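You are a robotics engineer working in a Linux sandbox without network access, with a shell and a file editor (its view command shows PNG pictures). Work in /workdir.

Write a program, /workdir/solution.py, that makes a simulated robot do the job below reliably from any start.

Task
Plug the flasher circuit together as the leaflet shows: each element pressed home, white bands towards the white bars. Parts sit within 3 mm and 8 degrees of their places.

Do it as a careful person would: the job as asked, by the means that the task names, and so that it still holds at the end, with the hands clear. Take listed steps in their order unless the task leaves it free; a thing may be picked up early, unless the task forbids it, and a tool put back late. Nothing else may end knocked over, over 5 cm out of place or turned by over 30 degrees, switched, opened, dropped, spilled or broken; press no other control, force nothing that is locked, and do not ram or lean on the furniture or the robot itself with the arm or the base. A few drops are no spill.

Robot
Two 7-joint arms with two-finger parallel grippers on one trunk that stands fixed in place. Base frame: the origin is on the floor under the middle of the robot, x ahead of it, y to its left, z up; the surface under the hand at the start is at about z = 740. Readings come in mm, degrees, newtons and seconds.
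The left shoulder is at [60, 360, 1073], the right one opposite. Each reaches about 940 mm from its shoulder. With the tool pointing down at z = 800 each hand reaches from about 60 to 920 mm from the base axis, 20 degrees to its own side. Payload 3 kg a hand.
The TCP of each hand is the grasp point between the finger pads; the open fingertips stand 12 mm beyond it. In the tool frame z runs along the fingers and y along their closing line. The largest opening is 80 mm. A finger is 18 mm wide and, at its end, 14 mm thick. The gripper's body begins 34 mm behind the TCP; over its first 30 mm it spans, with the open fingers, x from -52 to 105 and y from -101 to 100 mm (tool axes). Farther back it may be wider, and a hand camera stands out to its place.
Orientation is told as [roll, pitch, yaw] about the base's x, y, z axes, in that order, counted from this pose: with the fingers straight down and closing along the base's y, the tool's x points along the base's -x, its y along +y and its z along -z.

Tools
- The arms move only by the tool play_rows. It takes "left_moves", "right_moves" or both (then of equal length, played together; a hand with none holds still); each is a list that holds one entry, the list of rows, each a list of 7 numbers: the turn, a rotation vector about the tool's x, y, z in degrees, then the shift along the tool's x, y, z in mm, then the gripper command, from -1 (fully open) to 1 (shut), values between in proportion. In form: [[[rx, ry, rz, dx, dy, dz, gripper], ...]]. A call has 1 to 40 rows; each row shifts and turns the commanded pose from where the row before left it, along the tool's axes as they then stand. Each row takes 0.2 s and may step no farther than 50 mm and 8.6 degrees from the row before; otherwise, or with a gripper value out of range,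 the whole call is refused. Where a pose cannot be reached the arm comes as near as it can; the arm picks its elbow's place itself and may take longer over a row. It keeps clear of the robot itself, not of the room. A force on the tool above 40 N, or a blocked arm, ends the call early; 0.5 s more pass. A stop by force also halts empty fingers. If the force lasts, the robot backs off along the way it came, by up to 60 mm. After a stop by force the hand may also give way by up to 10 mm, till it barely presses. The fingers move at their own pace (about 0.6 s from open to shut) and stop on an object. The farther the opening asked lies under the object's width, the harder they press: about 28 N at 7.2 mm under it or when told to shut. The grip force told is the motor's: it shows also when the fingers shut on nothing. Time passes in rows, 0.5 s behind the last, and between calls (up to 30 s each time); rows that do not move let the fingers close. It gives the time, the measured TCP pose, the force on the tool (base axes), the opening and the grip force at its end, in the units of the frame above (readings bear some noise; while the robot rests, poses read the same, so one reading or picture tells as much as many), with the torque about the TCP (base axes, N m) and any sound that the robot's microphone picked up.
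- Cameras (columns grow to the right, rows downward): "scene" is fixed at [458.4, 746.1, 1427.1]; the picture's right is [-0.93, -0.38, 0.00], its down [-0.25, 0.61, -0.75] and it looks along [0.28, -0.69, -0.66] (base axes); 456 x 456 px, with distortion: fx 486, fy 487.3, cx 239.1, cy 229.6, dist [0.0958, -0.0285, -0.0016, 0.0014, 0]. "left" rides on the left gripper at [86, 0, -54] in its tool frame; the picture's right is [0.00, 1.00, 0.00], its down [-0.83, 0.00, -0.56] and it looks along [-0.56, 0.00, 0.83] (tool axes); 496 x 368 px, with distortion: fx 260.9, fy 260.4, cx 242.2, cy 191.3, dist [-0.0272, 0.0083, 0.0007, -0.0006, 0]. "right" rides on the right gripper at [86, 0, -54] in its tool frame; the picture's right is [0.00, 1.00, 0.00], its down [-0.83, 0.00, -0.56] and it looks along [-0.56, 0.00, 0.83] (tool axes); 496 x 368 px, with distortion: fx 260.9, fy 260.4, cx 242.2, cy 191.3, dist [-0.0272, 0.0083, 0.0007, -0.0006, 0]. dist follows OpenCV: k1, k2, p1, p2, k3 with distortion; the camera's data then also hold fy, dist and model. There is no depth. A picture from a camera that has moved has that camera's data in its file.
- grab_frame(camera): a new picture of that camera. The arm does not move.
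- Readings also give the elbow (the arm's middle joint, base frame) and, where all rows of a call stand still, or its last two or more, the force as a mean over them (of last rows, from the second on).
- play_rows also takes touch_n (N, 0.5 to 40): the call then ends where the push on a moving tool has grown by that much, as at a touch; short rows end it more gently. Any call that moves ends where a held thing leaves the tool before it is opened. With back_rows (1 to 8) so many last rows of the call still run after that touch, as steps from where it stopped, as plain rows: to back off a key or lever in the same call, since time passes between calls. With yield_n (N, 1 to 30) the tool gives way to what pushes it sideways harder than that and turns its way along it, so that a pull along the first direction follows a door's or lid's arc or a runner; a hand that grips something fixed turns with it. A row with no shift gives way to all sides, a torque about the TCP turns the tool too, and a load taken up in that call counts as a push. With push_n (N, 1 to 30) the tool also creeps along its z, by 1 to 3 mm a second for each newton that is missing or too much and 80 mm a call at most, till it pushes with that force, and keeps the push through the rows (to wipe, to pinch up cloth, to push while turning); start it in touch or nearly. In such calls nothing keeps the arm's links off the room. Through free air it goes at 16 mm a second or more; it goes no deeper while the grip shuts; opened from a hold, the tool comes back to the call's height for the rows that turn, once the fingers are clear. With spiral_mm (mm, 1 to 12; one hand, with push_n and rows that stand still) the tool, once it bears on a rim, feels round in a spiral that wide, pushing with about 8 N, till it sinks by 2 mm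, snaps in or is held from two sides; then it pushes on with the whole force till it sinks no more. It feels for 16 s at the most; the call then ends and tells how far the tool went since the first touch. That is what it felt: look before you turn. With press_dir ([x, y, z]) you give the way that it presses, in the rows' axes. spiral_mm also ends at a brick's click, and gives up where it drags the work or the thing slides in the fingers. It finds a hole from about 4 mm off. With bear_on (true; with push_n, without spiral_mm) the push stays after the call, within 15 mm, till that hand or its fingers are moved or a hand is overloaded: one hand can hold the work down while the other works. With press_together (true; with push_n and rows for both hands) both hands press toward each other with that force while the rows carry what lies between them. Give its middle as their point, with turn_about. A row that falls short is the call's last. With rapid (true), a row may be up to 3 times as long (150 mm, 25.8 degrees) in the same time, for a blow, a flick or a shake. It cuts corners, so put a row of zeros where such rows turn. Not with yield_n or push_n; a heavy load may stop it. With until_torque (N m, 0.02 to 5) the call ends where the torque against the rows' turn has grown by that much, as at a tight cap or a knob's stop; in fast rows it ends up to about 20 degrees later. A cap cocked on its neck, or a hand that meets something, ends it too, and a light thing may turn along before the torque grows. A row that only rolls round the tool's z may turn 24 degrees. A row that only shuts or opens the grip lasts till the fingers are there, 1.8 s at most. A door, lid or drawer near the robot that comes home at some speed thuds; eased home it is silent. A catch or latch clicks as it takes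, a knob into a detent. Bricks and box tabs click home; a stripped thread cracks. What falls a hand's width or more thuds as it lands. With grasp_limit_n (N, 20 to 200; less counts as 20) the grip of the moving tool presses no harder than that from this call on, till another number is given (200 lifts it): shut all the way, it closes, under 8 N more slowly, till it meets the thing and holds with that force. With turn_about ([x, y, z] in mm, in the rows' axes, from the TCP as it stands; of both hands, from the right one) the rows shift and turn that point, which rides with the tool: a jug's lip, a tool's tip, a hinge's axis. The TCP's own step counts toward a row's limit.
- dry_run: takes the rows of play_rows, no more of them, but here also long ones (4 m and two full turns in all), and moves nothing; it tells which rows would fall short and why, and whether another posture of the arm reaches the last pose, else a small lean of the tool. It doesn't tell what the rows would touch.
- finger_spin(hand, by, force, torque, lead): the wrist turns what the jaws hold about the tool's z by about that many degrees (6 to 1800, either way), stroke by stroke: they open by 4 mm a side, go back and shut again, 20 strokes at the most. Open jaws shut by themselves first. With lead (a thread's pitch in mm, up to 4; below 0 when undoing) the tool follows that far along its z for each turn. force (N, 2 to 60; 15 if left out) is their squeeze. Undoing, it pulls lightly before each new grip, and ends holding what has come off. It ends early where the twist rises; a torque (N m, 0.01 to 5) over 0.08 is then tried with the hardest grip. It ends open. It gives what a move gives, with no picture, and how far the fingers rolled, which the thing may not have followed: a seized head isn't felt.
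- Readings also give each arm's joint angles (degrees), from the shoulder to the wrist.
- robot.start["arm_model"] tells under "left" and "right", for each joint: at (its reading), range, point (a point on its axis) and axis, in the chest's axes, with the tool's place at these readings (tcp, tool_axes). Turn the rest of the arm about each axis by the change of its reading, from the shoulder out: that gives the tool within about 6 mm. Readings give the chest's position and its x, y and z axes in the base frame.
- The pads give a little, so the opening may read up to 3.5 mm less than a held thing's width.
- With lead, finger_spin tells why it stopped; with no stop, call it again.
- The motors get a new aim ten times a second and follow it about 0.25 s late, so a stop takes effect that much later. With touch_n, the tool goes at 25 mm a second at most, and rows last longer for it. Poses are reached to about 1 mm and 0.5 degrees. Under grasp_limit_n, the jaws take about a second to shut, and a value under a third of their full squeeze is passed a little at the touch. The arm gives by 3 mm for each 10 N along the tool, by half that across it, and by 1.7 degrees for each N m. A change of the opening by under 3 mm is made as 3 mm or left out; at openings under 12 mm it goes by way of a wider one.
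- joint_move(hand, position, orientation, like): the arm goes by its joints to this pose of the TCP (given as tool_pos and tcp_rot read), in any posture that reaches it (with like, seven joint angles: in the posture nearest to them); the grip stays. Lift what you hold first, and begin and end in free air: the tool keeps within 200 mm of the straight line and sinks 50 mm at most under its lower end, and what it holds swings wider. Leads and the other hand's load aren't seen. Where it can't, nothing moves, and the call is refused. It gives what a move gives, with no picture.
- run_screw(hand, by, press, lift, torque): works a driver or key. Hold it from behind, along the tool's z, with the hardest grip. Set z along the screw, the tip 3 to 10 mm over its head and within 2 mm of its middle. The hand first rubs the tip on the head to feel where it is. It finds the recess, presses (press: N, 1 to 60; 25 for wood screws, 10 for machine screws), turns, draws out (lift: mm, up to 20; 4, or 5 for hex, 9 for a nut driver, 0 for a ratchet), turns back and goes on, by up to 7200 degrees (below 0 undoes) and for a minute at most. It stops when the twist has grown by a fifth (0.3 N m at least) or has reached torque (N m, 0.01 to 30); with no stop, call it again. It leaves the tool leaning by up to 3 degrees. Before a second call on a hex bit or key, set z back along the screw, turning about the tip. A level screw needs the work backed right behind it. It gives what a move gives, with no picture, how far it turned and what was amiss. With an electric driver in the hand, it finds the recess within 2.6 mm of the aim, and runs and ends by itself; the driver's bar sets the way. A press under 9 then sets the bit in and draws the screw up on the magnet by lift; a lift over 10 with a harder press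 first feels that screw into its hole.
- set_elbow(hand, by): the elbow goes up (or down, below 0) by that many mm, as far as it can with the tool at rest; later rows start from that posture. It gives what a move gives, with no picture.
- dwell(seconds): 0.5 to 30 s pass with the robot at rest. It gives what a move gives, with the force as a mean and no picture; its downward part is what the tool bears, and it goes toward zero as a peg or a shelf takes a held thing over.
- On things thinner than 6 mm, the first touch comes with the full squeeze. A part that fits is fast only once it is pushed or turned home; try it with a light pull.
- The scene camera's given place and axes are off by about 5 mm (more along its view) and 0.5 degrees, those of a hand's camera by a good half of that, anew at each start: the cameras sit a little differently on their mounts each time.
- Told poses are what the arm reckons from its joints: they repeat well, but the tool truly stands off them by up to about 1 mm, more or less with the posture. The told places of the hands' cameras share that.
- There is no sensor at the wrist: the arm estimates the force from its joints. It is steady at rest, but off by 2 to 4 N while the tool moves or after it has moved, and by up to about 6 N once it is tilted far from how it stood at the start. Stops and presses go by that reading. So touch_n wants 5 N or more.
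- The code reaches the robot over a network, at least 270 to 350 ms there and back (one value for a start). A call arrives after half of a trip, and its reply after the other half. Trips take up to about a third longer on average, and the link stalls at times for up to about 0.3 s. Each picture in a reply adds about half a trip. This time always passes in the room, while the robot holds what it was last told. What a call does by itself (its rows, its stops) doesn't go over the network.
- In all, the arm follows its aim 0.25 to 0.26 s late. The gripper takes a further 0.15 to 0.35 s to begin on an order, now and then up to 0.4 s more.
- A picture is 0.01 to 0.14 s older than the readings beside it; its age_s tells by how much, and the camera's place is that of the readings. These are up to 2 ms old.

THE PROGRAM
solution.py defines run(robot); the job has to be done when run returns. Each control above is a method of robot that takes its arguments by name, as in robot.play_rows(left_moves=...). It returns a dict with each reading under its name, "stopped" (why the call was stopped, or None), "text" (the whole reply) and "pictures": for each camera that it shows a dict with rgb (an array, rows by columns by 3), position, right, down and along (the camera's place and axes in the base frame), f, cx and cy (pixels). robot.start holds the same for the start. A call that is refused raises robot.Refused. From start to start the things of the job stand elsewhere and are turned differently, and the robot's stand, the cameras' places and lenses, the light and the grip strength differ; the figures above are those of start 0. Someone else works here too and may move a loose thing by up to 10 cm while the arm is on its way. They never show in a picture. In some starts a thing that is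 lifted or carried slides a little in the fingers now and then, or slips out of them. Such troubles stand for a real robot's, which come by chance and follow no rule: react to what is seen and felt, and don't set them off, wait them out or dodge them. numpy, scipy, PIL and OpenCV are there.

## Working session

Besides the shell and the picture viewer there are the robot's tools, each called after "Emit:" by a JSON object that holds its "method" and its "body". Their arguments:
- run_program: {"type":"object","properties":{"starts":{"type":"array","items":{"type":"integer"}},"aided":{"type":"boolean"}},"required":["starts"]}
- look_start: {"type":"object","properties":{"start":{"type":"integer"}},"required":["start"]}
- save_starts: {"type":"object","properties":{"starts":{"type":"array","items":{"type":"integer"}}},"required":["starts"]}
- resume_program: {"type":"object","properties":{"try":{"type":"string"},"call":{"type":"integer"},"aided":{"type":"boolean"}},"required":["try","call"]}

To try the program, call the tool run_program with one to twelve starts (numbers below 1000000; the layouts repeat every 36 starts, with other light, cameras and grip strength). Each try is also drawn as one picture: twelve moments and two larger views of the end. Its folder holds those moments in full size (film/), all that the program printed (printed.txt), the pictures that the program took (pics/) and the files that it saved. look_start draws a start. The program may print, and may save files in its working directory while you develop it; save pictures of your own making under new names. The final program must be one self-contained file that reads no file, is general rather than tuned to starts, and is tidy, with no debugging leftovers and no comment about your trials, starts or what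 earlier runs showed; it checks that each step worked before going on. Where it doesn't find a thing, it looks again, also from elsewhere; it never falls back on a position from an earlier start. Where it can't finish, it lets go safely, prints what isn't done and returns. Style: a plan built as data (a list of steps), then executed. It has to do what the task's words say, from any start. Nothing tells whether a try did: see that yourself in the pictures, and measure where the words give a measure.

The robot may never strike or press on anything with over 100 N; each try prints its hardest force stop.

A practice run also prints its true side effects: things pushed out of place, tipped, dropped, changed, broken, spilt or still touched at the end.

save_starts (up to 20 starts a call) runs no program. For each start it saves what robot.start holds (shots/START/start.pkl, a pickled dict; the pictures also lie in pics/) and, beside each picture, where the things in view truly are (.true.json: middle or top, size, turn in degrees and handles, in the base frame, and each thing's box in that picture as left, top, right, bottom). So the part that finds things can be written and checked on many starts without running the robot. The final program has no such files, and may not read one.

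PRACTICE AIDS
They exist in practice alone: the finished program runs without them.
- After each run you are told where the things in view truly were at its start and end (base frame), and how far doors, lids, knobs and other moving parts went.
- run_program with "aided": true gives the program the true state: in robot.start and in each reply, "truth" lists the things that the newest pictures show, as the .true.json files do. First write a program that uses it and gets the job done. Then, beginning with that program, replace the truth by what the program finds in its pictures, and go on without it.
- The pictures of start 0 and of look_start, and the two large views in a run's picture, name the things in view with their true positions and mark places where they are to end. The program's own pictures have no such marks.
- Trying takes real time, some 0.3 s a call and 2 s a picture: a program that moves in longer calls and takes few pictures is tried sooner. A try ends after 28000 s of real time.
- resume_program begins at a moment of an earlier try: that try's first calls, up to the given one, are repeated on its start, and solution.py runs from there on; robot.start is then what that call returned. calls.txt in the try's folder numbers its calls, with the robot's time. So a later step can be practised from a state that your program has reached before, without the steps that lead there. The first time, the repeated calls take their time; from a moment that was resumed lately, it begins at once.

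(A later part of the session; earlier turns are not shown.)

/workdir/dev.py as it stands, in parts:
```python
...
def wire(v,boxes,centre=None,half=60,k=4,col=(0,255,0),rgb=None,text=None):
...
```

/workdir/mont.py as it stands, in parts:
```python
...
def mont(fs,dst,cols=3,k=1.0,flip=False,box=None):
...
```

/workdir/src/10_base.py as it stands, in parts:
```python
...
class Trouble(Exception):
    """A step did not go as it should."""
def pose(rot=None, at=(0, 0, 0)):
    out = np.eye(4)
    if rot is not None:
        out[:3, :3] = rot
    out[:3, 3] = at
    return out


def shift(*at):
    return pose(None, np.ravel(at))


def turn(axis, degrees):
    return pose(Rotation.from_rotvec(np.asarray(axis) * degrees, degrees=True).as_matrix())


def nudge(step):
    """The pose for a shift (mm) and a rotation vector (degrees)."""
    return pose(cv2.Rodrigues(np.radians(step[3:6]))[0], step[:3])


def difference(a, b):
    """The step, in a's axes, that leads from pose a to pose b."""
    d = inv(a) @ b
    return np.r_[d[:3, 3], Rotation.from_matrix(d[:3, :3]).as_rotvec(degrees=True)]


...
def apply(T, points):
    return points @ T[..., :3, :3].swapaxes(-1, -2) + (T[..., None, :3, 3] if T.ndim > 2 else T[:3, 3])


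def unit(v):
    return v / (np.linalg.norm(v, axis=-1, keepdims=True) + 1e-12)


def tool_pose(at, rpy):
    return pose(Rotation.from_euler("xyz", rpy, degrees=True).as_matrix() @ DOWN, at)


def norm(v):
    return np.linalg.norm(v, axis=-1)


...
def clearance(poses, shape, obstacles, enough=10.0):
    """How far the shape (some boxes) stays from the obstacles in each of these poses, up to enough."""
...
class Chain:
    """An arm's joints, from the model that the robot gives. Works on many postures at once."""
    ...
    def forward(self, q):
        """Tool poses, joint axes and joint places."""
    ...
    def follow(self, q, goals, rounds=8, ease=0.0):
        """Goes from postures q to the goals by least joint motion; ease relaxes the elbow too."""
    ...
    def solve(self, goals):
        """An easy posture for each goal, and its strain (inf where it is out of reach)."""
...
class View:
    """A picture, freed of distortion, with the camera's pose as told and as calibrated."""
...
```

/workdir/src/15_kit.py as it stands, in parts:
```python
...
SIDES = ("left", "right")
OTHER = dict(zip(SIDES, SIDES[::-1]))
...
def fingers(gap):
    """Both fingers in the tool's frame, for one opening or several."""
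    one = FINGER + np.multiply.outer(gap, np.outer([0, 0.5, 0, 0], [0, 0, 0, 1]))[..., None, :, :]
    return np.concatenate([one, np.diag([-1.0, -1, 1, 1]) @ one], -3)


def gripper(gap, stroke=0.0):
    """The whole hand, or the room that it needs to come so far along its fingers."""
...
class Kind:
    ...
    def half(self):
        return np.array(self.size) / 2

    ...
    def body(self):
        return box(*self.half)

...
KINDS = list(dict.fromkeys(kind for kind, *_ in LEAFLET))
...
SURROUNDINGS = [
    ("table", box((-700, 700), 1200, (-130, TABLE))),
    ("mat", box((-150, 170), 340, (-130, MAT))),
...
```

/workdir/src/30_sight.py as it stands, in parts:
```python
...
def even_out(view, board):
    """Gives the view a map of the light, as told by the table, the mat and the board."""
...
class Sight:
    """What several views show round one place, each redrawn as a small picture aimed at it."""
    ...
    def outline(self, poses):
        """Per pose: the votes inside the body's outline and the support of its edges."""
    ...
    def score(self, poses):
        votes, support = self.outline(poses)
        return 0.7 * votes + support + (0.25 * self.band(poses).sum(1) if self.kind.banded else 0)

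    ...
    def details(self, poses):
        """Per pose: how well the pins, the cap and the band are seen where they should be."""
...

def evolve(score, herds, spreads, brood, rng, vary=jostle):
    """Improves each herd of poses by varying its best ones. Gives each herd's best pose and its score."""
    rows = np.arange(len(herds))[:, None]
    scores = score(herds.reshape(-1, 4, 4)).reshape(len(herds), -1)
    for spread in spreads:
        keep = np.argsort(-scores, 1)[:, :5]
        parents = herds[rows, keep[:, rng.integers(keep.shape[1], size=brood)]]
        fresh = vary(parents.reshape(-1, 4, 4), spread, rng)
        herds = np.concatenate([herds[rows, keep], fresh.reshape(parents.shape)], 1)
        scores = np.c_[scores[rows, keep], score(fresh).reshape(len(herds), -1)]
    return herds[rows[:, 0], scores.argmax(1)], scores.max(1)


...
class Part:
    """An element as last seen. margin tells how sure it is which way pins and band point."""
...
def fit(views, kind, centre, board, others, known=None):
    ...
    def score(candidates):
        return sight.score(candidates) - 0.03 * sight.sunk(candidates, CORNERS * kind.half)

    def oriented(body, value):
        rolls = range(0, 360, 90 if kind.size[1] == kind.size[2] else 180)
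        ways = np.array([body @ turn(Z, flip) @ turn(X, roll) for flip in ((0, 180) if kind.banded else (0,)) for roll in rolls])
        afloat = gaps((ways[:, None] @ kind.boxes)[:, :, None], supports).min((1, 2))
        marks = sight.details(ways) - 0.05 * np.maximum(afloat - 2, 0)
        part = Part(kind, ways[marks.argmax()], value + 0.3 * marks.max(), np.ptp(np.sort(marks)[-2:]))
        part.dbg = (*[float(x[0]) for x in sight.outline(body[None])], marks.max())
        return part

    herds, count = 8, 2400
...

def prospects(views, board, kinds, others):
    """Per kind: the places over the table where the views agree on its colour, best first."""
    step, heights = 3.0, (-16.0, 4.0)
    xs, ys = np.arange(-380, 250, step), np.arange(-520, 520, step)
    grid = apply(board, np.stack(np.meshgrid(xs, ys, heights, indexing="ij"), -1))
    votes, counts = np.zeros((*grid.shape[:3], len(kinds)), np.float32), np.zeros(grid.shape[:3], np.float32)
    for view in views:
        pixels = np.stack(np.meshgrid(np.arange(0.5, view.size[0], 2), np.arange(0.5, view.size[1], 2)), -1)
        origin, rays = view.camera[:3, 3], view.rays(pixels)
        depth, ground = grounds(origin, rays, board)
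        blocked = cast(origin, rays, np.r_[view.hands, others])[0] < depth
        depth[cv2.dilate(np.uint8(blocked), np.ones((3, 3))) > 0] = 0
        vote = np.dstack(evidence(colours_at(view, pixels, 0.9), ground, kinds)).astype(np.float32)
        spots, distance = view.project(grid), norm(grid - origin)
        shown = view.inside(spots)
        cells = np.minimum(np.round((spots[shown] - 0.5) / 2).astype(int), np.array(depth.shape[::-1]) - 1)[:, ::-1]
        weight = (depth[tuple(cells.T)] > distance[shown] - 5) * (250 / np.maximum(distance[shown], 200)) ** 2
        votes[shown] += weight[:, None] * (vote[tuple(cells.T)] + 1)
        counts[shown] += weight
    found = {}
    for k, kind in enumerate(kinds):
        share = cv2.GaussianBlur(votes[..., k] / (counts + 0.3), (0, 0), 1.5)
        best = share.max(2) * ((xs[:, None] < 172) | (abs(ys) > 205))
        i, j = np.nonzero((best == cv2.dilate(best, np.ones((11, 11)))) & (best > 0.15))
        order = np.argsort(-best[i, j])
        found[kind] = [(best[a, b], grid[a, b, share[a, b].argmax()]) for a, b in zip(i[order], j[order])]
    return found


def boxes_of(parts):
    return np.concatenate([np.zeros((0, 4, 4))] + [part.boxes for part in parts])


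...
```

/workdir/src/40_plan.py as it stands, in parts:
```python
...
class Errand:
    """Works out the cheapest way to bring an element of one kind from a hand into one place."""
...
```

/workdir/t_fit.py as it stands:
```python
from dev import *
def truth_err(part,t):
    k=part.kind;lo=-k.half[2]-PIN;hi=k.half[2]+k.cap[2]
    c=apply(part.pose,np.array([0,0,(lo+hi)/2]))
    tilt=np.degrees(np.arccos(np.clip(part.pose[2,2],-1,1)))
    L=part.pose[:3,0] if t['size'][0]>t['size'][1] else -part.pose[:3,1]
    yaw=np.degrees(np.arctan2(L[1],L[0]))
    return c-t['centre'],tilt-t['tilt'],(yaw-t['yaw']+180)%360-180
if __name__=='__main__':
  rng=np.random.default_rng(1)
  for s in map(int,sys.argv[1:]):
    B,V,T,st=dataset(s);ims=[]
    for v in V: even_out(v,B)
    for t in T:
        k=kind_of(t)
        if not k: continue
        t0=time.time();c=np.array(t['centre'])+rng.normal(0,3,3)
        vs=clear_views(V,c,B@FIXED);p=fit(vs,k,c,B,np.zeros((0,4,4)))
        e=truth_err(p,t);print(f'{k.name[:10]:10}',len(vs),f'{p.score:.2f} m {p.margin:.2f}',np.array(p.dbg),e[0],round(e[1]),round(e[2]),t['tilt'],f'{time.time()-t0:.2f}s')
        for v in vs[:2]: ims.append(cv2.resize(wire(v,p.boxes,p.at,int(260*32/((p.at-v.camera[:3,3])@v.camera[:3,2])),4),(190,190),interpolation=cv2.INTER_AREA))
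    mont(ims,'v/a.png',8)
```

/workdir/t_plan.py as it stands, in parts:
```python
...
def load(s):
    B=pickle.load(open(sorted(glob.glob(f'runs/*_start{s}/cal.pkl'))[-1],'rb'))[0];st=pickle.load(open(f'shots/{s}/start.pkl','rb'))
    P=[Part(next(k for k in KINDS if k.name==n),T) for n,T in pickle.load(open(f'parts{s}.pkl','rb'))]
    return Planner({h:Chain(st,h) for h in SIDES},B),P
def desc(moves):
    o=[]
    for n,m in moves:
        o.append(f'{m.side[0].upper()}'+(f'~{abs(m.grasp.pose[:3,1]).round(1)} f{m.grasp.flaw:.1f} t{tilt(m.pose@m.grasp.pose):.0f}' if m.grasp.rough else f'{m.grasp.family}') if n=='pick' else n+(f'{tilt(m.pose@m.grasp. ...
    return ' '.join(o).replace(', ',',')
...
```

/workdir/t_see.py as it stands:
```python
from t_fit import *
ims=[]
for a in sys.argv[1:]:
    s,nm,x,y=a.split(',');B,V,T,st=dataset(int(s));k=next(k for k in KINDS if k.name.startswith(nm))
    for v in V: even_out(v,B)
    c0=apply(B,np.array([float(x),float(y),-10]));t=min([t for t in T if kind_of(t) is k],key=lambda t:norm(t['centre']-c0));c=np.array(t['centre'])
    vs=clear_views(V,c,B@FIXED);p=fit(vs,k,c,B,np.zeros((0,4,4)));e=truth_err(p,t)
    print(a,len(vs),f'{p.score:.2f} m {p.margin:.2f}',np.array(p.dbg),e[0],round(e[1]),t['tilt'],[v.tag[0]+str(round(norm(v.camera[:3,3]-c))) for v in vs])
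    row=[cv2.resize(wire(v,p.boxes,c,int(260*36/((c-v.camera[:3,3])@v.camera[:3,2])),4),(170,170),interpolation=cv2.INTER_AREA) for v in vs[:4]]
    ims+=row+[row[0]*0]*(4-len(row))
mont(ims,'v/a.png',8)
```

View /workdir/v/a.png

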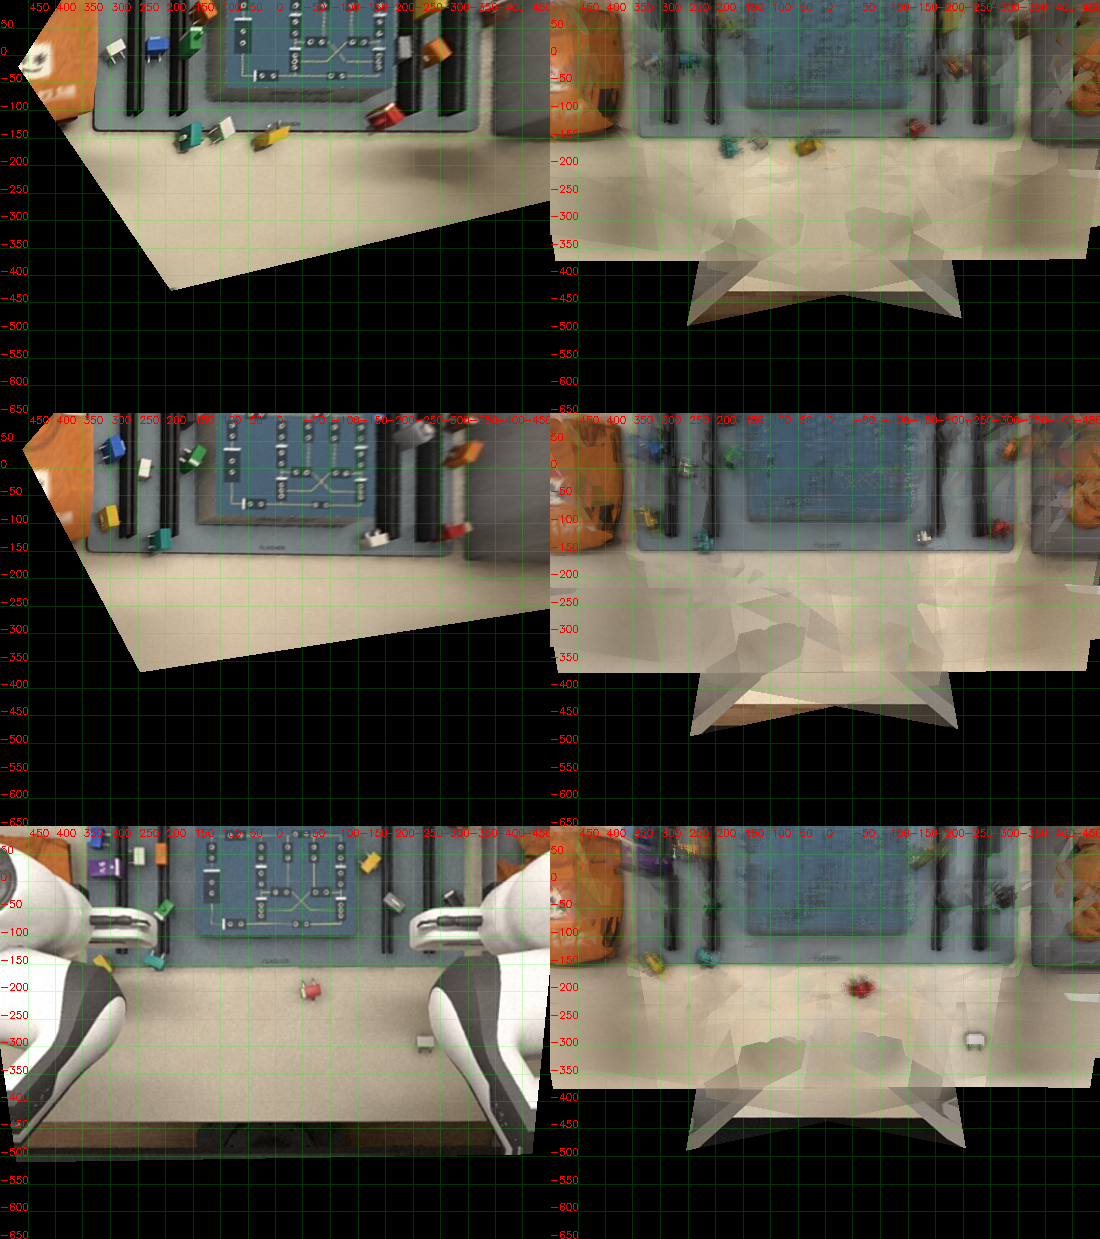

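```bash
cd /workdir; export OMP_NUM_THREADS=1; sed -i 's/("table", box((-700, 700), 1200/("table", box((-430, 700), 1200/' src/15_kit.py
cat > src/50_arms.py <<'E'


# ---------------------------------------------------------------- moving the arms

class Arms:
    """The robot's controls, in calibrated poses."""

    def __init__(self, robot):
        self.robot, self.state = robot, robot.start
        self.chains = {side: Chain(robot.start, side) for side in SIDES}
        self.aims = {side: self.told(side) for side in SIDES}
        self.openings = dict.fromkeys(SIDES, 80.0)
        self.mounts, self.offsets = dict.fromkeys(SIDES, MOUNT), dict.fromkeys(SIDES, np.zeros(3))
        self.lens_shifts = {side: robot.start["pictures"][side]["position"] - (self.told(side) @ MOUNT)[:3, 3] for side in SIDES}

    def told(self, side):
        return tool_pose(self.state[side + "_tool_pos"], self.state[side + "_tcp_rot"])

    def tool(self, side):
        return shift(self.offsets[side]) @ self.told(side)

    def joints(self, side):
        return np.radians(self.state[side + "_joint angles"])

    def gap(self, side):
        return self.state[side + "_finger_gap"]

    def hand(self, side):
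        return self.tool(side) @ gripper(self.gap(side))

    def look(self, side):
        view = View(self.robot.grab_frame(camera=side)["pictures"][side])
        view.tool = shift(self.offsets[side] - self.lens_shifts[side]) @ view.camera @ inv(MOUNT)
        view.camera = view.tool @ self.mounts[side]
        view.hands = np.r_[view.tool @ fingers(self.gap(side)), self.hand(OTHER[side])]
        return view

    def play(self, side, steps, **options):
        """Plays rows (shift, then turn); tells why they were stopped, if they were."""
        rows = [[*map(float, step[3:]), *map(float, step[:3]), 1 - self.openings[side] / 40] for step in steps]
        self.state = self.robot.play_rows(**{side + "_moves": [rows]}, **options)
        for step in steps:
            self.aims[side] = self.aims[side] @ nudge(step)
        if self.state["stopped"] or "push_n" in options or "out of reach" in self.state["text"]:
            self.aims[side] = self.told(side)
        return self.state["stopped"]

    def glide(self, side, *goals, pace=25.0, **options):
        """Goes straight from goal to goal, at so many mm a row; tells why it was stopped, if it was."""
        steps, at = [], self.aims[side]
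        for goal in goals:
            whole = difference(at, shift(-self.offsets[side]) @ goal)
            count = int(max(norm(whole[:3]) / pace, norm(whole[3:]) / 6)) + 1
            poses = [at @ nudge(whole * k / count) for k in range(count + 1)]
            steps += [difference(a, b) for a, b in zip(poses, poses[1:])]
            at = poses[-1]
        for first in range(0, len(steps), 40):
            if self.play(side, steps[first:first + 40], **options):
                break
        return self.state["stopped"]

    def grip(self, side, opening):
        """Brings the fingers to this opening, or shuts them; gives the gap then read."""
        if opening and 1 < abs(opening - self.gap(side)) < 3.5:
            self.grip(side, opening + (8 if opening < 72 else -8))
        if not opening or abs(opening - self.gap(side)) > 1:
            self.openings[side] = float(opening)
            self.play(side, [np.zeros(6)])
        return self.gap(side)

    def swing(self, side, goal, q):
        """Goes by the joints; tells whether the robot took the order."""
        goal = shift(-self.offsets[side]) @ goal
        rpy = Rotation.from_matrix(goal[:3, :3] @ DOWN).as_euler("xyz", degrees=True)
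        try:
            self.state = self.robot.joint_move(hand=side, position=goal[:3, 3].tolist(), orientation=rpy.tolist(),
                                               like=np.degrees(q).tolist())
        except self.robot.Refused:
            return False
        self.aims[side] = self.told(side) if self.state["stopped"] else goal
        if self.state["stopped"]:
            raise Trouble(f"the {side} arm was stopped on its way: {self.state['stopped']}")
        return True

    def passable(self, side, start, end, shape, solids):
        """Do the hand's shape and the arm stay clear between these postures, without swinging wide?"""
        chain, q = self.chains[side], np.linspace(start, end, 30)
        tools = chain.forward(q)[0]
        at = tools[:, :3, 3]
        way = np.cumsum(np.r_[0, norm(np.diff(apply(tools, 60 * np.eye(3)), axis=0)).max(1)])
        along = unit(at[-1] - at[0])
        if norm(np.cross(at - at[0], along)).max() > 170 or at[:, 2].min() < at[[0, -1], 2].min() - 35:
            return False
        return all((room >= np.minimum(25, np.minimum(room[0] + 0.1 * way, room[-1] + 0.1 * (way[-1] - way))) - 2).all()
                   for room in (clearance(tools, shape, solids, 25.0), chain.room(q, solids)))

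    def travel(self, side, goal, q, solids, load=()):
        """Goes to this pose and posture through free air, by way of higher poses where need be."""
        chain, here = self.chains[side], (self.tool(side), self.joints(side))
        if norm(difference(here[0], goal)) < 1.5:
            return

        def raised(T, posture, height):
            T = shift(height * (Z + 0.5 * unit((chain.points[0] - T[:3, 3]) * [1, 1, 0]) * (norm(T[:3, 3] - chain.points[0]) > 650))) @ T
            posture, reached = chain.follow(posture[None], T[None])
            return [(T, posture[0])] if reached[0] else []

        shape = np.r_[gripper(self.gap(side)), np.reshape(load, (-1, 4, 4))]
        hub = tool_pose((500, 200 if side == "left" else -200, 940), (0, 0, 0))
        routes = [raised(*here, up) * (up > 0) + middle + raised(goal, q, down) * (down > 0) + [(goal, q)]
                  for middle in ([], [(hub, chain.solve(hub)[0][0])])
                  for up, down in ((0, 0), (70, 0), (0, 70), (70, 70), (140, 0), (0, 140), (140, 140))]
        for route in routes + routes[-1:]:
            postures = [self.joints(side)] + [posture for _, posture in route]
            if all(self.passable(side, a, b, shape, solids) for a, b in zip(postures, postures[1:])):
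                if all(self.swing(side, *leg) for leg in route):
                    return
        raise Trouble(f"no clear way for the {side} arm")
E
python - <<'E'
s=open('src/30_sight.py').read()
s=s.replace('''def evolve(score, herds, spreads, brood, rng, vary=jostle):
    """Improves each herd of poses by varying its best ones. Gives each herd's best pose and its score."""
    rows = np.arange(len(herds))[:, None]
    scores = score(herds.reshape(-1, 4, 4)).reshape(len(herds), -1)''','''def evolve(score, herds, spreads, brood, rng, vary=jostle):
    """Improves each herd of candidates by varying its best ones. Gives each herd's best and its score."""
    rows, flat = np.arange(len(herds))[:, None], (-1, *herds.shape[2:])
    scores = score(herds.reshape(flat)).reshape(len(herds), -1)''').replace("fresh = vary(parents.reshape(-1, 4, 4), spread, rng)","fresh = vary(parents.reshape(flat), spread, rng)")
s=s.replace('''        part = Part(kind, ways[marks.argmax()], value + 0.3 * marks.max(), np.ptp(np.sort(marks)[-2:]))
        part.dbg = (*[float(x[0]) for x in sight.outline(body[None])], marks.max())
        return part
''','''        return Part(kind, ways[marks.argmax()], value + 0.3 * marks.max(), np.ptp(np.sort(marks)[-2:]))
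''')
s=s.replace('''def prospects(''','''def refit(views, part, axes, slack, board, others):
    """The part as the views show it, shifted and turned along these axes by about the slack (mm and degrees)."""
    rng, frame = np.random.default_rng(0), pose(axes, part.at)
    sight = Sight(views, part.kind, part.at, 20 + part.kind.half[0] + max(slack[:3]), board, others)

    def moved(steps):
        out = np.tile(np.eye(4), (len(steps), 1, 1))
        out[:, :3, :3] = Rotation.from_rotvec(steps[:, 3:] * slack[3:], degrees=True).as_matrix()
        out[:, :3, 3] = steps[:, :3] * slack[:3]
        return frame @ out @ inv(frame) @ part.pose

    def vary(steps, spread, rng):
        return steps + spread * rng.uniform(0.3, 1.3, (len(steps), 1)) * rng.normal(size=steps.shape)

    steps, values = evolve(lambda steps: sight.score(moved(steps)) - 0.004 * (steps ** 2).sum(1),
                           rng.normal(size=(3, 300, 6)), np.geomspace(0.6, 0.03, 11), 70, rng, vary)
    best = moved(steps)[values.argmax()]
    flips = np.array([best @ turn(Z, flip) @ turn(X, roll) for flip in ((0, 180) if part.kind.banded else (0,))
                      for roll in range(0, 360, 90 if part.kind.size[1] == part.kind.size[2] else 180)])
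    marks = sight.details(flips)
    return replace(part, pose=best, score=values.max() + 0.3 * marks[0], margin=marks[0] - marks[1:].max())


def prospects(''')
open('src/30_sight.py','w').write(s)
E
sed -i 's/np.array(p.dbg),//' t_see.py t_fit.py
cat > exp1.py <<'E'
from t_plan import *
def run(robot):
    s=int(os.getcwd().split('start')[-1]);os.chdir('/workdir');pl,P=load(s);B=pl.board
    _,M,A=pickle.load(open(sorted(glob.glob(f'runs/*_start{s}/cal.pkl'))[-1],'rb'))
    arms=Arms(robot);arms.mounts,arms.offsets=M,A;t0=time.time();log=[]
    def solids(but=None): return np.r_[pl.fixed,boxes_of(o for o in P if o is not but)]
    def park(h):
        T=tool_pose((430,350 if h=='left' else -350,1000),(0,0,0));arms.travel(h,T,arms.chains[h].solve(T)[0][0],solids())
    def hover(h,T,q,shape,sol,back):
        for up in (0,20,40,60):
            H=shift(0,0,up)@back
            if clearance(H[None],shape,sol,12.)[0]>=10: break
        return H,arms.chains[h].follow(q[None],H[None])[0][0]
    for h in SIDES: park(h)
    for p in list(P):
      try:
        er=Errand(pl,p.kind,None,[o for o in P if o is not p]);cost,moves=er.route(p)
        if not moves: print('no route',p.kind.name);continue
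        if not moves[0][1].grasp.rough: continue
        o=moves[0][1];h=o.side;park(OTHER[h]);T=o.pose@o.grasp.pose
        print(p.kind.name,apply(inv(B),p.at).round(),f'{cost:.1f}',desc(moves),'w',round(o.grasp.width,1),end=' | ')
        arms.grip(h,o.opening)
        arms.travel(h,*hover(h,T,o.q,gripper(o.opening),solids(),T@shift(0,0,-STROKE)),solids())
        v=arms.look(h);even_out(v,B);n=refit([v],p,np.eye(3),np.array([3,3,.3,.5,.5,5]),B,er.obstacles);log.append(('pre',v,p.kind.name,p.pose,n.pose))
        print('refit',f'{n.score:.2f} m{n.margin:.2f}',(n.at-p.at).round(1),end=' | ')
        if n.score>.4: T=n.pose@o.grasp.pose;p.pose=n.pose
        st=arms.glide(h,T@shift(0,0,-STROKE),T,touch_n=8)
        print('short',difference(arms.tool(h),T)[:3].round(1),st and st[:60],end=' | ')
        g=arms.grip(h,0);F=arms.state[h+'_wrist_force']
        st=arms.glide(h,shift(0,0,STROKE)@T,pace=15);print('gap',g,F,'->',arms.gap(h),st,end=' ')
        v=arms.look(h);log.append(('held',v,p.kind.name,v.tool@inv(o.grasp.pose),v.tool@inv(o.grasp.pose)))
        if arms.gap(h)<4: print('LOST');arms.grip(h,40);P.remove(p);continue
        l=moves[1][1];T=l.pose@l.grasp.pose;ld=inv(l.grasp.pose)@p.kind.boxes
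        arms.travel(h,*hover(h,T,l.q,gripper(g),solids(p),shift(0,0,STROKE)@T),solids(p),ld)
        print('->',arms.gap(h),end=' ')
        st=arms.glide(h,T,touch_n=7);print('lay short',round((arms.tool(h)-T)[2,3],1),arms.gap(h),end=' ')
        arms.grip(h,min(80,max(l.opening,arms.gap(h)+12)));arms.glide(h,arms.tool(h)@shift(0,0,-STROKE));p.pose=l.pose
        v=arms.look(h);log.append(('laid',v,p.kind.name,p.pose,p.pose))
        print('t',arms.state['time_s'],round(time.time()-t0))
      except Trouble as e:
        print('TROUBLE',e);arms.grip(h,70);arms.glide(h,shift(0,0,50)@arms.tool(h))
    ims=[cv2.resize(wire(v,n@next(k for k in KINDS if k.name==nm).boxes,n[:3,3],int(260*45/max(60,(n[:3,3]-v.camera[:3,3])@v.camera[:3,2])),2),(160,160),interpolation=cv2.INTER_AREA) for tag,v,nm,a,n in log]
    mont(ims,f'v/e{s}.png',9)
E
cat > solution.py <<'E'
import sys
sys.path.insert(0,'/workdir')
from exp1 import run
E
python -c "import solution"
```

```text
(no output)
```

Emit:
{"method": "run_program", "body": {"starts": [1,15,31], "aided": true}}

```text
start 1: the program crashed; ended at 0 s after 0 calls; force stops 0; side effects: none; picture: runs/012_start1/film.png
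truly, at the start (base frame, mm): supply block middle [861.0, 216.0, 760.0], turned -41.0 degrees; fuse element middle [727.0, -192.0, 755.0], turned -107.0 degrees; key element middle [584.0, 149.0, 752.0], turned -170.0 degrees; diode element middle [800.0, -374.0, 752.0], turned -155.0 degrees; small resistor element middle [587.0, 12.0, 753.0], turned -158.0 degrees; small resistor element middle [794.0, -225.0, 765.0], turned -90.0 degrees; large resistor element middle [792.0, 142.0, 755.0], turned 121.0 degrees; large resistor element middle [727.0, -260.0, 755.0], turned -54.0 degrees; red lamp element middle [617.0, -180.0, 755.0], turned 91.0 degrees; green lamp element middle [726.0, 175.0, 768.0], turned -90.0 degrees; capacitor element middle [729.0, 222.0, 755.0], turned 95.0 degrees; capacitor element middle [882.0, 40.0, 755.0], turned 85.0 degrees; transistor element middle [826.0, -310.0, 767.0], turned 177.0 degrees; transistor element middle [893.0, 120.0, 755.0], turned -144.0 degrees; link plug middle [727.0, 285.0, 752.0], turned 120.0 degrees; link plug middle [593.0, 99.0, 750.0], turned 40.0 degrees
truly, at the end (base frame, mm): supply block middle [861.0, 216.0, 760.0], turned -41.0 degrees; fuse element middle [727.0, -192.0, 755.0], turned -107.0 degrees; key element middle [584.0, 149.0, 752.0], turned -170.0 degrees; diode element middle [800.0, -374.0, 752.0], turned -155.0 degrees; small resistor element middle [587.0, 12.0, 753.0], turned -158.0 degrees; small resistor element middle [794.0, -225.0, 765.0], turned -90.0 degrees; large resistor element middle [792.0, 142.0, 755.0], turned 121.0 degrees; large resistor element middle [727.0, -260.0, 755.0], turned -54.0 degrees; red lamp element middle [617.0, -180.0, 755.0], turned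 91.0 degrees; green lamp element middle [726.0, 175.0, 768.0], turned -90.0 degrees; capacitor element middle [729.0, 222.0, 755.0], turned 95.0 degrees; capacitor element middle [882.0, 40.0, 755.0], turned 85.0 degrees; transistor element middle [826.0, -310.0, 767.0], turned 177.0 degrees; transistor element middle [893.0, 120.0, 755.0], turned -144.0 degrees; link plug middle [727.0, 285.0, 752.0], turned 120.0 degrees; link plug middle [593.0, 99.0, 750.0], turned 40.0 degrees
Traceback (most recent call last):
  File "/workdir/exp1.py", line 14, in run
    for h in SIDES: park(h)
                    ~~~~^^^
  File "/workdir/exp1.py", line 8, in park
    T=tool_pose((430,350 if h=='left' else -350,1000),(0,0,0));arms.travel(h,T,arms.chains[h].solve(T)[0][0],solids())
                                                               ~~~~~~~~~~~^^^^^^^^^^^^^^^^^^^^^^^^^^^^^^^^^^^^^^^^^^^^
  File "/workdir/src/50_arms.py", line 116, in travel
    if all(self.swing(side, *leg) for leg in route):
       ~~~^^^^^^^^^^^^^^^^^^^^^^^^^^^^^^^^^^^^^^^^^
  File "/workdir/src/50_arms.py", line 116, in <genexpr>
    if all(self.swing(side, *leg) for leg in route):
           ~~~~~~~~~~^^^^^^^^^^^^
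  File "/workdir/src/50_arms.py", line 76, in swing
    self.state = self.robot.joint_move(hand=side, position=goal[:3, 3].tolist(), orientation=rpy.tolist(),
                 ~~~~~~~~~~~~~~~~~~~~~^^^^^^^^^^^^^^^^^^^^^^^^^^^^^^^^^^^^^^^^^^^^^^^^^^^^^^^^^^^^^^^^^^^^
FileNotFoundError: [Errno 2] No such file or directory: '.link/new'

start 15: the program crashed; ended at 0 s after 0 calls; force stops 0; side effects: none; picture: runs/012_start15/film.png
truly, at the start (base frame, mm): supply block middle [864.0, 256.0, 756.0], turned 26.0 degrees; fuse element middle [632.0, -239.0, 755.0], turned 73.0 degrees; key element middle [517.0, -38.0, 755.0], turned -107.0 degrees; diode element middle [758.0, -380.0, 755.0], turned -15.0 degrees; small resistor element middle [506.0, 216.0, 755.0], turned -173.0 degrees; small resistor element middle [782.0, -135.0, 755.0], turned 178.0 degrees; large resistor element middle [785.0, 44.0, 755.0], turned -163.0 degrees; large resistor element middle [662.0, -358.0, 765.0], turned 35.0 degrees; red lamp element middle [513.0, -251.0, 755.0], turned 124.0 degrees; green lamp element middle [634.0, 117.0, 768.0], turned -19.0 degrees; capacitor element middle [610.0, 233.0, 755.0], turned 132.0 degrees; capacitor element middle [794.0, -212.0, 755.0], turned 11.0 degrees; transistor element middle [823.0, -376.0, 755.0], turned 0.0 degrees; transistor element middle [745.0, 94.0, 755.0], turned -4.0 degrees; link plug middle [825.0, 163.0, 751.0], turned 2.0 degrees; link plug middle [451.0, 31.0, 746.0], turned 113.0 degrees
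truly, at the end (base frame, mm): supply block middle [864.0, 256.0, 756.0], turned 26.0 degrees; fuse element middle [632.0, -239.0, 755.0], turned 73.0 degrees; key element middle [517.0, -38.0, 755.0], turned -107.0 degrees; diode element middle [758.0, -380.0, 755.0], turned -15.0 degrees; small resistor element middle [506.0, 216.0, 755.0], turned -173.0 degrees; small resistor element middle [782.0, -135.0, 755.0], turned 178.0 degrees; large resistor element middle [785.0, 44.0, 755.0], turned -163.0 degrees; large resistor element middle [662.0, -358.0, 765.0], turned 35.0 degrees; red lamp element middle [513.0, -251.0, 755.0], turned 124.0 degrees; green lamp element middle [634.0, 117.0, 768.0], turned -19.0 degrees; capacitor element middle [610.0, 233.0, 755.0], turned 132.0 degrees; capacitor element middle [794.0, -212.0, 755.0], turned 11.0 degrees; transistor element middle [823.0, -376.0, 755.0], turned 0.0 degrees; transistor element middle [745.0, 94.0, 755.0], turned -4.0 degrees; link plug middle [825.0, 163.0, 751.0], turned 2.0 degrees; link plug middle [451.0, 31.0, 746.0], turned 113.0 degrees
Traceback (most recent call last):
  File "/workdir/exp1.py", line 14, in run
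    for h in SIDES: park(h)
                    ~~~~^^^
  File "/workdir/exp1.py", line 8, in park
    T=tool_pose((430,350 if h=='left' else -350,1000),(0,0,0));arms.travel(h,T,arms.chains[h].solve(T)[0][0],solids())
                                                               ~~~~~~~~~~~^^^^^^^^^^^^^^^^^^^^^^^^^^^^^^^^^^^^^^^^^^^^
  File "/workdir/src/50_arms.py", line 116, in travel
    if all(self.swing(side, *leg) for leg in route):
       ~~~^^^^^^^^^^^^^^^^^^^^^^^^^^^^^^^^^^^^^^^^^
  File "/workdir/src/50_arms.py", line 116, in <genexpr>
    if all(self.swing(side, *leg) for leg in route):
           ~~~~~~~~~~^^^^^^^^^^^^
  File "/workdir/src/50_arms.py", line 76, in swing
    self.state = self.robot.joint_move(hand=side, position=goal[:3, 3].tolist(), orientation=rpy.tolist(),
                 ~~~~~~~~~~~~~~~~~~~~~^^^^^^^^^^^^^^^^^^^^^^^^^^^^^^^^^^^^^^^^^^^^^^^^^^^^^^^^^^^^^^^^^^^^
FileNotFoundError: [Errno 2] No such file or directory: '.link/new'

start 31: the program crashed; ended at 0 s after 0 calls; force stops 0; side effects: none; picture: runs/012_start31/film.png
truly, at the start (base frame, mm): supply block middle [846.0, 306.0, 758.0], turned -143.0 degrees; fuse element middle [745.0, -132.0, 766.0], turned 127.0 degrees; key element middle [564.0, 297.0, 755.0], turned 3.0 degrees; diode element middle [795.0, -253.0, 755.0], turned -21.0 degrees; small resistor element middle [604.0, 384.0, 755.0], turned -81.0 degrees; small resistor element middle [844.0, 4.0, 755.0], turned -142.0 degrees; large resistor element middle [843.0, 213.0, 755.0], turned 149.0 degrees; large resistor element middle [729.0, -253.0, 755.0], turned -48.0 degrees; red lamp element middle [585.0, -235.0, 755.0], turned 31.0 degrees; green lamp element middle [711.0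, 240.0, 755.0], turned -122.0 degrees; capacitor element middle [724.0, 383.0, 755.0], turned 18.0 degrees; capacitor element middle [805.0, -96.0, 755.0], turned -99.0 degrees; transistor element middle [835.0, -189.0, 767.0], turned 177.0 degrees; transistor element middle [788.0, 246.0, 755.0], turned -94.0 degrees; link plug middle [692.0, 319.0, 752.0], turned 170.0 degrees; link plug middle [577.0, -99.0, 752.0], turned -75.0 degrees
truly, at the end (base frame, mm): supply block middle [846.0, 306.0, 758.0], turned -143.0 degrees; fuse element middle [745.0, -132.0, 766.0], turned 127.0 degrees; key element middle [564.0, 297.0, 755.0], turned 3.0 degrees; diode element middle [795.0, -253.0, 755.0], turned -21.0 degrees; small resistor element middle [604.0, 384.0, 755.0], turned -81.0 degrees; small resistor element middle [844.0, 4.0, 755.0], turned -142.0 degrees; large resistor element middle [843.0, 213.0, 755.0], turned 149.0 degrees; large resistor element middle [729.0, -253.0, 755.0], turned -48.0 degrees; red lamp element middle [585.0, -235.0, 755.0], turned 31.0 degrees; green lamp element middle [711.0, 240.0, 755.0], turned -122.0 degrees; capacitor element middle [724.0, 383.0, 755.0], turned 18.0 degrees; capacitor element middle [805.0, -96.0, 755.0], turned -99.0 degrees; transistor element middle [835.0, -189.0, 767.0], turned 177.0 degrees; transistor element middle [788.0, 246.0, 755.0], turned -94.0 degrees; link plug middle [692.0, 319.0, 752.0], turned 170.0 degrees; link plug middle [577.0, -99.0, 752.0], turned -75.0 degrees
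Traceback (most recent call last):
  File "/workdir/exp1.py", line 14, in run
    for h in SIDES: park(h)
                    ~~~~^^^
  File "/workdir/exp1.py", line 8, in park
    T=tool_pose((430,350 if h=='left' else -350,1000),(0,0,0));arms.travel(h,T,arms.chains[h].solve(T)[0][0],solids())
                                                               ~~~~~~~~~~~^^^^^^^^^^^^^^^^^^^^^^^^^^^^^^^^^^^^^^^^^^^^
  File "/workdir/src/50_arms.py", line 116, in travel
    if all(self.swing(side, *leg) for leg in route):
       ~~~^^^^^^^^^^^^^^^^^^^^^^^^^^^^^^^^^^^^^^^^^
  File "/workdir/src/50_arms.py", line 116, in <genexpr>
    if all(self.swing(side, *leg) for leg in route):
           ~~~~~~~~~~^^^^^^^^^^^^
  File "/workdir/src/50_arms.py", line 76, in swing
    self.state = self.robot.joint_move(hand=side, position=goal[:3, 3].tolist(), orientation=rpy.tolist(),
                 ~~~~~~~~~~~~~~~~~~~~~^^^^^^^^^^^^^^^^^^^^^^^^^^^^^^^^^^^^^^^^^^^^^^^^^^^^^^^^^^^^^^^^^^^^
FileNotFoundError: [Errno 2] No such file or directory: '.link/new'
```

```bash
cd /workdir; sed -i "s#os.chdir('/workdir');##; s#f'runs/#f'/workdir/runs/#; s#f'v/e#f'/workdir/v/e#" exp1.py; sed -i "s#f'runs/#f'/workdir/runs/#; s#f'shots/#f'/workdir/shots/#; s#f'parts#f'/workdir/parts#" t_plan.py; sed -i 's/^    park_dummy//' exp1.py; python -c "import solution"
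```

```text
(no output)
```

Emit:
{"method": "run_program", "body": {"starts": [1,15,31], "aided": true}}

```text
start 1: the program ran to its end; ended at 206 s after 93 calls; force stops 0; side effects: none; picture: runs/013_start1/film.png
truly, at the start (base frame, mm): supply block middle [861.0, 216.0, 760.0], turned -41.0 degrees; fuse element middle [727.0, -192.0, 755.0], turned -107.0 degrees; key element middle [584.0, 149.0, 752.0], turned -170.0 degrees; diode element middle [800.0, -374.0, 752.0], turned -155.0 degrees; small resistor element middle [587.0, 12.0, 753.0], turned -158.0 degrees; small resistor element middle [794.0, -225.0, 765.0], turned -90.0 degrees; large resistor element middle [792.0, 142.0, 755.0], turned 121.0 degrees; large resistor element middle [727.0, -260.0, 755.0], turned -54.0 degrees; red lamp element middle [617.0, -180.0, 755.0], turned 91.0 degrees; green lamp element middle [726.0, 175.0, 768.0], turned -90.0 degrees; capacitor element middle [729.0, 222.0, 755.0], turned 95.0 degrees; capacitor element middle [882.0, 40.0, 755.0], turned 85.0 degrees; transistor element middle [826.0, -310.0, 767.0], turned 177.0 degrees; transistor element middle [893.0, 120.0, 755.0], turned -144.0 degrees; link plug middle [727.0, 285.0, 752.0], turned 120.0 degrees; link plug middle [593.0, 99.0, 750.0], turned 40.0 degrees
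truly, at the end (base frame, mm): supply block middle [861.0, 216.0, 760.0], turned -39.0 degrees; fuse element middle [727.0, -192.0, 755.0], turned -114.0 degrees; key element middle [584.0, 149.0, 752.0], turned -170.0 degrees; diode element middle [436.0, 1.0, 749.0], turned 88.0 degrees; small resistor element middle [587.0, 12.0, 753.0], turned -158.0 degrees; small resistor element middle [794.0, -225.0, 765.0], turned -90.0 degrees; large resistor element middle [553.0, -53.0, 749.0], turned 175.0 degrees; large resistor element middle [463.0, 121.0, 749.0], turned 0.0 degrees; red lamp element middle [617.0, -180.0, 755.0], turned 93.0 degrees; green lamp element middle [726.0, 175.0, 768.0], turned -90.0 degrees; capacitor element middle [516.0, -49.0, 750.0], turned 63.0 degrees; capacitor element middle [522.0, 61.0, 749.0], turned -92.0 degrees; transistor element middle [826.0, -310.0, 767.0], turned 180.0 degrees; transistor element middle [463.0, -120.0, 749.0], turned -6.0 degrees; link plug middle [406.0, -60.0, 746.0], turned -89.0 degrees; link plug middle [593.0, 99.0, 750.0], turned 40.0 degrees
diode [  46. -345.  -16.] 9.2 R~[0.9 0.  0.4] f1.5 t21 lay w 41.9 | refit 1.07 m0.56 [ 1.  -0.7  0.1] | short [-0.   0.2 -0.1] None | gap 39.2 [-0.3, 0.1, 0.0] -> 39.2 None -> 39.2 lay short -0.1 39.2 t 33.5 53
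transistor [145. 147. -15.] 13.5 L~[0.8 0.  0.6] f3.3 t30 lay w 40.8 | refit 0.44 m0.45 [ 0.4  0.4 -0.2] | short [0.3 0.3 0.2] None | gap 38.6 [-1.3, -1.0, 3.2] -> 38.6 None -> 38.6 lay short 0.3 38.6 t 65.9 108
orange resistor [ -26. -231.  -15.] 9.0 R~[0.9 0.  0.3] f1.5 t1 lay w 40.0 | refit 1.10 m0.37 [-0.3 -0.5 -0.1] | short [-0.3 -0.5 -0.2] None | gap 38.9 [0.8, -0.5, 0.2] -> 38.9 None -> 38.9 lay short 0.3 38.9 t 94.5 150
orange resistor [ 44. 163. -15.] 8.7 L~[1.  0.  0.1] f1.0 t4 lay w 38.0 | refit 1.33 m0.37 [ 0.3 -0.6 -0.6] | short [-0.4  0.1  0.2] None | gap 35.4 [-1.2, -1.4, 2.0] -> 35.4 None TROUBLE the left arm was stopped on its way: stopped (left hand): the held thing left the tool; the commanded pose is now the measured one
capacitor [-19. 247. -15.] 10.0 L~[0. 0. 1.] f2.3 t0 lay w 42.6 | refit 1.12 m0.81 [-0.5  0.2 -0.2] | short [0.1 0.4 0.1] None | gap 39.2 [-2.1, -1.7, 1.8] -> 39.2 None -> 39.2 lay short 15.4 39.2 t 145.8 336
capacitor [134.  64. -15.] 11.5 L~[1. 0. 0.] f1.8 t32 lay w 36.7 | refit 1.21 m0.60 [ 0.1  1.1 -0.1] | short [-0.4  0.2  0.5] None | gap 35.1 [-2.1, -2.6, 4.3] -> 35.1 None -> 35.1 lay short -0.0 35.1 t 173.5 472
link [-18. 313. -18.] 10.2 L~[1.  0.  0.1] f1.9 t2 lay w 32.2 | refit 1.32 m1.11 [-0.2  0.3 -0.3] | short [0.4 0.6 0.1] None | gap 30.5 [-2.3, -0.4, 0.9] -> 30.5 None -> 30.5 lay short -0.6 30.5 t 205.6 628

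start 15: the program ran to its end; ended at 218 s after 110 calls; force stops 0; side effects: none; picture: runs/013_start15/film.png
truly, at the start (base frame, mm): supply block middle [864.0, 256.0, 756.0], turned 26.0 degrees; fuse element middle [632.0, -239.0, 755.0], turned 73.0 degrees; key element middle [517.0, -38.0, 755.0], turned -107.0 degrees; diode element middle [758.0, -380.0, 755.0], turned -15.0 degrees; small resistor element middle [506.0, 216.0, 755.0], turned -173.0 degrees; small resistor element middle [782.0, -135.0, 755.0], turned 178.0 degrees; large resistor element middle [785.0, 44.0, 755.0], turned -163.0 degrees; large resistor element middle [662.0, -358.0, 765.0], turned 35.0 degrees; red lamp element middle [513.0, -251.0, 755.0], turned 124.0 degrees; green lamp element middle [634.0, 117.0, 768.0], turned -19.0 degrees; capacitor element middle [610.0, 233.0, 755.0], turned 132.0 degrees; capacitor element middle [794.0, -212.0, 755.0], turned 11.0 degrees; transistor element middle [823.0, -376.0, 755.0], turned 0.0 degrees; transistor element middle [745.0, 94.0, 755.0], turned -4.0 degrees; link plug middle [825.0, 163.0, 751.0], turned 2.0 degrees; link plug middle [451.0, 31.0, 746.0], turned 113.0 degrees
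truly, at the end (base frame, mm): supply block middle [864.0, 256.0, 756.0], turned 26.0 degrees; fuse element middle [425.0, -21.0, 749.0], turned 180.0 degrees; key element middle [517.0, -38.0, 755.0], turned -107.0 degrees; diode element middle [758.0, -380.0, 755.0], turned -15.0 degrees; small resistor element middle [506.0, 216.0, 755.0], turned -173.0 degrees; small resistor element middle [782.0, -135.0, 755.0], turned 178.0 degrees; large resistor element middle [785.0, 44.0, 755.0], turned -163.0 degrees; large resistor element middle [662.0, -358.0, 765.0], turned 35.0 degrees; red lamp element middle [513.0, -251.0, 755.0], turned 125.0 degrees; green lamp element middle [634.0, 117.0, 768.0], turned -19.0 degrees; capacitor element middle [416.0, 140.0, 749.0], turned 90.0 degrees; capacitor element middle [437.0, -161.0, 749.0], turned 89.0 degrees; transistor element middle [823.0, -376.0, 755.0], turned 0.0 degrees; transistor element middle [403.0, -79.0, 749.0], turned -6.0 degrees; link plug middle [406.0, 63.0, 746.0], turned -87.0 degrees; link plug middle [451.0, 31.0, 746.0], turned 113.0 degrees
red lamp [-136. -174.  -15.] 9.6 L~[0.8 0.  0.7] f2.0 t2 lay w 36.4 | TROUBLE no clear way for the left arm
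transistor [ 92. 168. -15.] 9.0 L~[0. 0. 1.] f1.5 t1 lay w 38.3 | refit 0.98 m0.52 [-0.  -0.2 -0.1] | short [-0.3  0.2  0.1] None | gap 36.9 [-1.7, 1.0, 1.4] -> 36.9 None -> 36.9 lay short -0.1 36.9 t 108.7 150
capacitor [-38. 310. -15.] 9.1 L~[0.9 0.  0.3] f1.5 t0 lay w 40.2 | refit 1.24 m0.40 [-0.1  0.4 -0.3] | short [-0.3  0.1  0.1] None | gap 39.1 [-0.3, 2.2, 0.7] -> 39.1 None -> 39.1 lay short 0.2 39.1 t 135.8 231
capacitor [ 144. -139.  -15.] 10.4 R~[0. 0. 1.] f2.5 t0 lay w 40.8 | refit 1.31 m0.53 [ 0.3 -0.2 -0.3] | short [ 0.  -0.  -0.5] None | gap 39.1 [0.0, 1.0, 1.1] -> 39.1 None -> 39.1 lay short 0.0 39.1 t 164.1 354
fuse [ -15. -161.  -15.] 9.3 R~[0.9 0.  0.4] f1.7 t2 lay w 41.3 | refit 0.94 m0.33 [ 0.2  0.4 -0.2] | short [-0.1  0.7 -0. ] None | gap 39.1 [0.0, 0.7, 0.3] -> 39.1 None -> 39.1 lay short -0.2 39.1 t 188.1 457
link [174. 232. -20.] 10.4 L~[0. 0. 1.] f2.3 t0 lay w 31.5 | refit 0.72 m0.54 [ 0.3  0.  -0.2] | short [-0.2 -0.1  0. ] None | gap 30.4 [-1.8, 1.0, -0.1] -> 30.4 None -> 30.4 lay short 0.1 30.4 t 217.4 599

start 31: the program ran to its end; ended at 143 s after 65 calls; force stops 0; side effects: none; picture: runs/013_start31/film.png
truly, at the start (base frame, mm): supply block middle [846.0, 306.0, 758.0], turned -143.0 degrees; fuse element middle [745.0, -132.0, 766.0], turned 127.0 degrees; key element middle [564.0, 297.0, 755.0], turned 3.0 degrees; diode element middle [795.0, -253.0, 755.0], turned -21.0 degrees; small resistor element middle [604.0, 384.0, 755.0], turned -81.0 degrees; small resistor element middle [844.0, 4.0, 755.0], turned -142.0 degrees; large resistor element middle [843.0, 213.0, 755.0], turned 149.0 degrees; large resistor element middle [729.0, -253.0, 755.0], turned -48.0 degrees; red lamp element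 middle [585.0, -235.0, 755.0], turned 31.0 degrees; green lamp element middle [711.0, 240.0, 755.0], turned -122.0 degrees; capacitor element middle [724.0, 383.0, 755.0], turned 18.0 degrees; capacitor element middle [805.0, -96.0, 755.0], turned -99.0 degrees; transistor element middle [835.0, -189.0, 767.0], turned 177.0 degrees; transistor element middle [788.0, 246.0, 755.0], turned -94.0 degrees; link plug middle [692.0, 319.0, 752.0], turned 170.0 degrees; link plug middle [577.0, -99.0, 752.0], turned -75.0 degrees
truly, at the end (base frame, mm): supply block middle [846.0, 306.0, 758.0], turned -143.0 degrees; fuse element middle [745.0, -132.0, 766.0], turned 127.0 degrees; key element middle [564.0, 297.0, 755.0], turned 3.0 degrees; diode element middle [795.0, -253.0, 755.0], turned -21.0 degrees; small resistor element middle [604.0, 384.0, 755.0], turned -81.0 degrees; small resistor element middle [844.0, 4.0, 755.0], turned -143.0 degrees; large resistor element middle [843.0, 213.0, 755.0], turned 148.0 degrees; large resistor element middle [444.0, -120.0, 749.0], turned 0.0 degrees; red lamp element middle [464.0, -1.0, 749.0], turned 173.0 degrees; green lamp element middle [441.0, 123.0, 749.0], turned 179.0 degrees; capacitor element middle [724.0, 383.0, 755.0], turned 18.0 degrees; capacitor element middle [397.0, -40.0, 749.0], turned 89.0 degrees; transistor element middle [835.0, -189.0, 767.0], turned 179.0 degrees; transistor element middle [788.0, 246.0, 755.0], turned -93.0 degrees; link plug middle [692.0, 319.0, 752.0], turned 170.0 degrees; link plug middle [407.0, 40.0, 746.0], turned -90.0 degrees
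red lamp [-114. -308.  -14.] 10.7 R~[0.2 0.  1. ] f2.8 t3 lay w 44.1 | refit 1.44 m0.49 [ 0.6 -0.2 -0.1] | short [ 0.2 -0.2  0.5] None | gap 40.7 [-1.1, 0.2, -0.2] -> 40.7 None -> 39.3 lay short 0.4 39.3 t 30.7 50
green lamp [ 10. 163. -15.] 8.7 L~[1.  0.  0.3] f1.3 t2 lay w 40.2 | refit 1.33 m0.70 [-0.1  0.1 -0.1] | short [-0.1 -0.1 -0.1] None | gap 38.9 [1.5, 0.1, 0.8] -> 38.7 None -> 38.7 lay short -0.3 38.7 t 58.1 92
orange resistor [  27. -332.  -15.] 8.9 R~[1.  0.  0.3] f1.4 t7 lay w 41.4 | refit 1.12 m0.96 [ 0.2  0.1 -0.3] | short [ 0.5  0.1 -0.1] None | gap 38.7 [-0.6, -0.5, 1.1] -> 38.7 None -> 38.7 lay short -0.1 38.7 t 87.0 139
capacitor [ 103. -171.  -15.] 11.0 R~[0.  0.1 1. ] f2.9 t20 lay w 28.4 | refit 1.38 m0.87 [ 0.  -0.4  0.3] | short [-0.5  0.1  0.3] None | gap 26.3 [0.5, 1.3, 0.6] -> 26.3 None -> 26.3 lay short 1.0 25.9 t 113.0 193
link [-129. -175.  -18.] 10.7 L~[0. 0. 1.] f2.8 t1 lay w 33.7 | refit 1.22 m1.16 [-0.5  0.4 -0.2] | short [ 0.2  0.1 -0.3] None | gap 30.0 [0.4, 0.0, -0.7] -> 30.0 None -> 30.0 lay short -0.3 30.0 t 142.6 321
```

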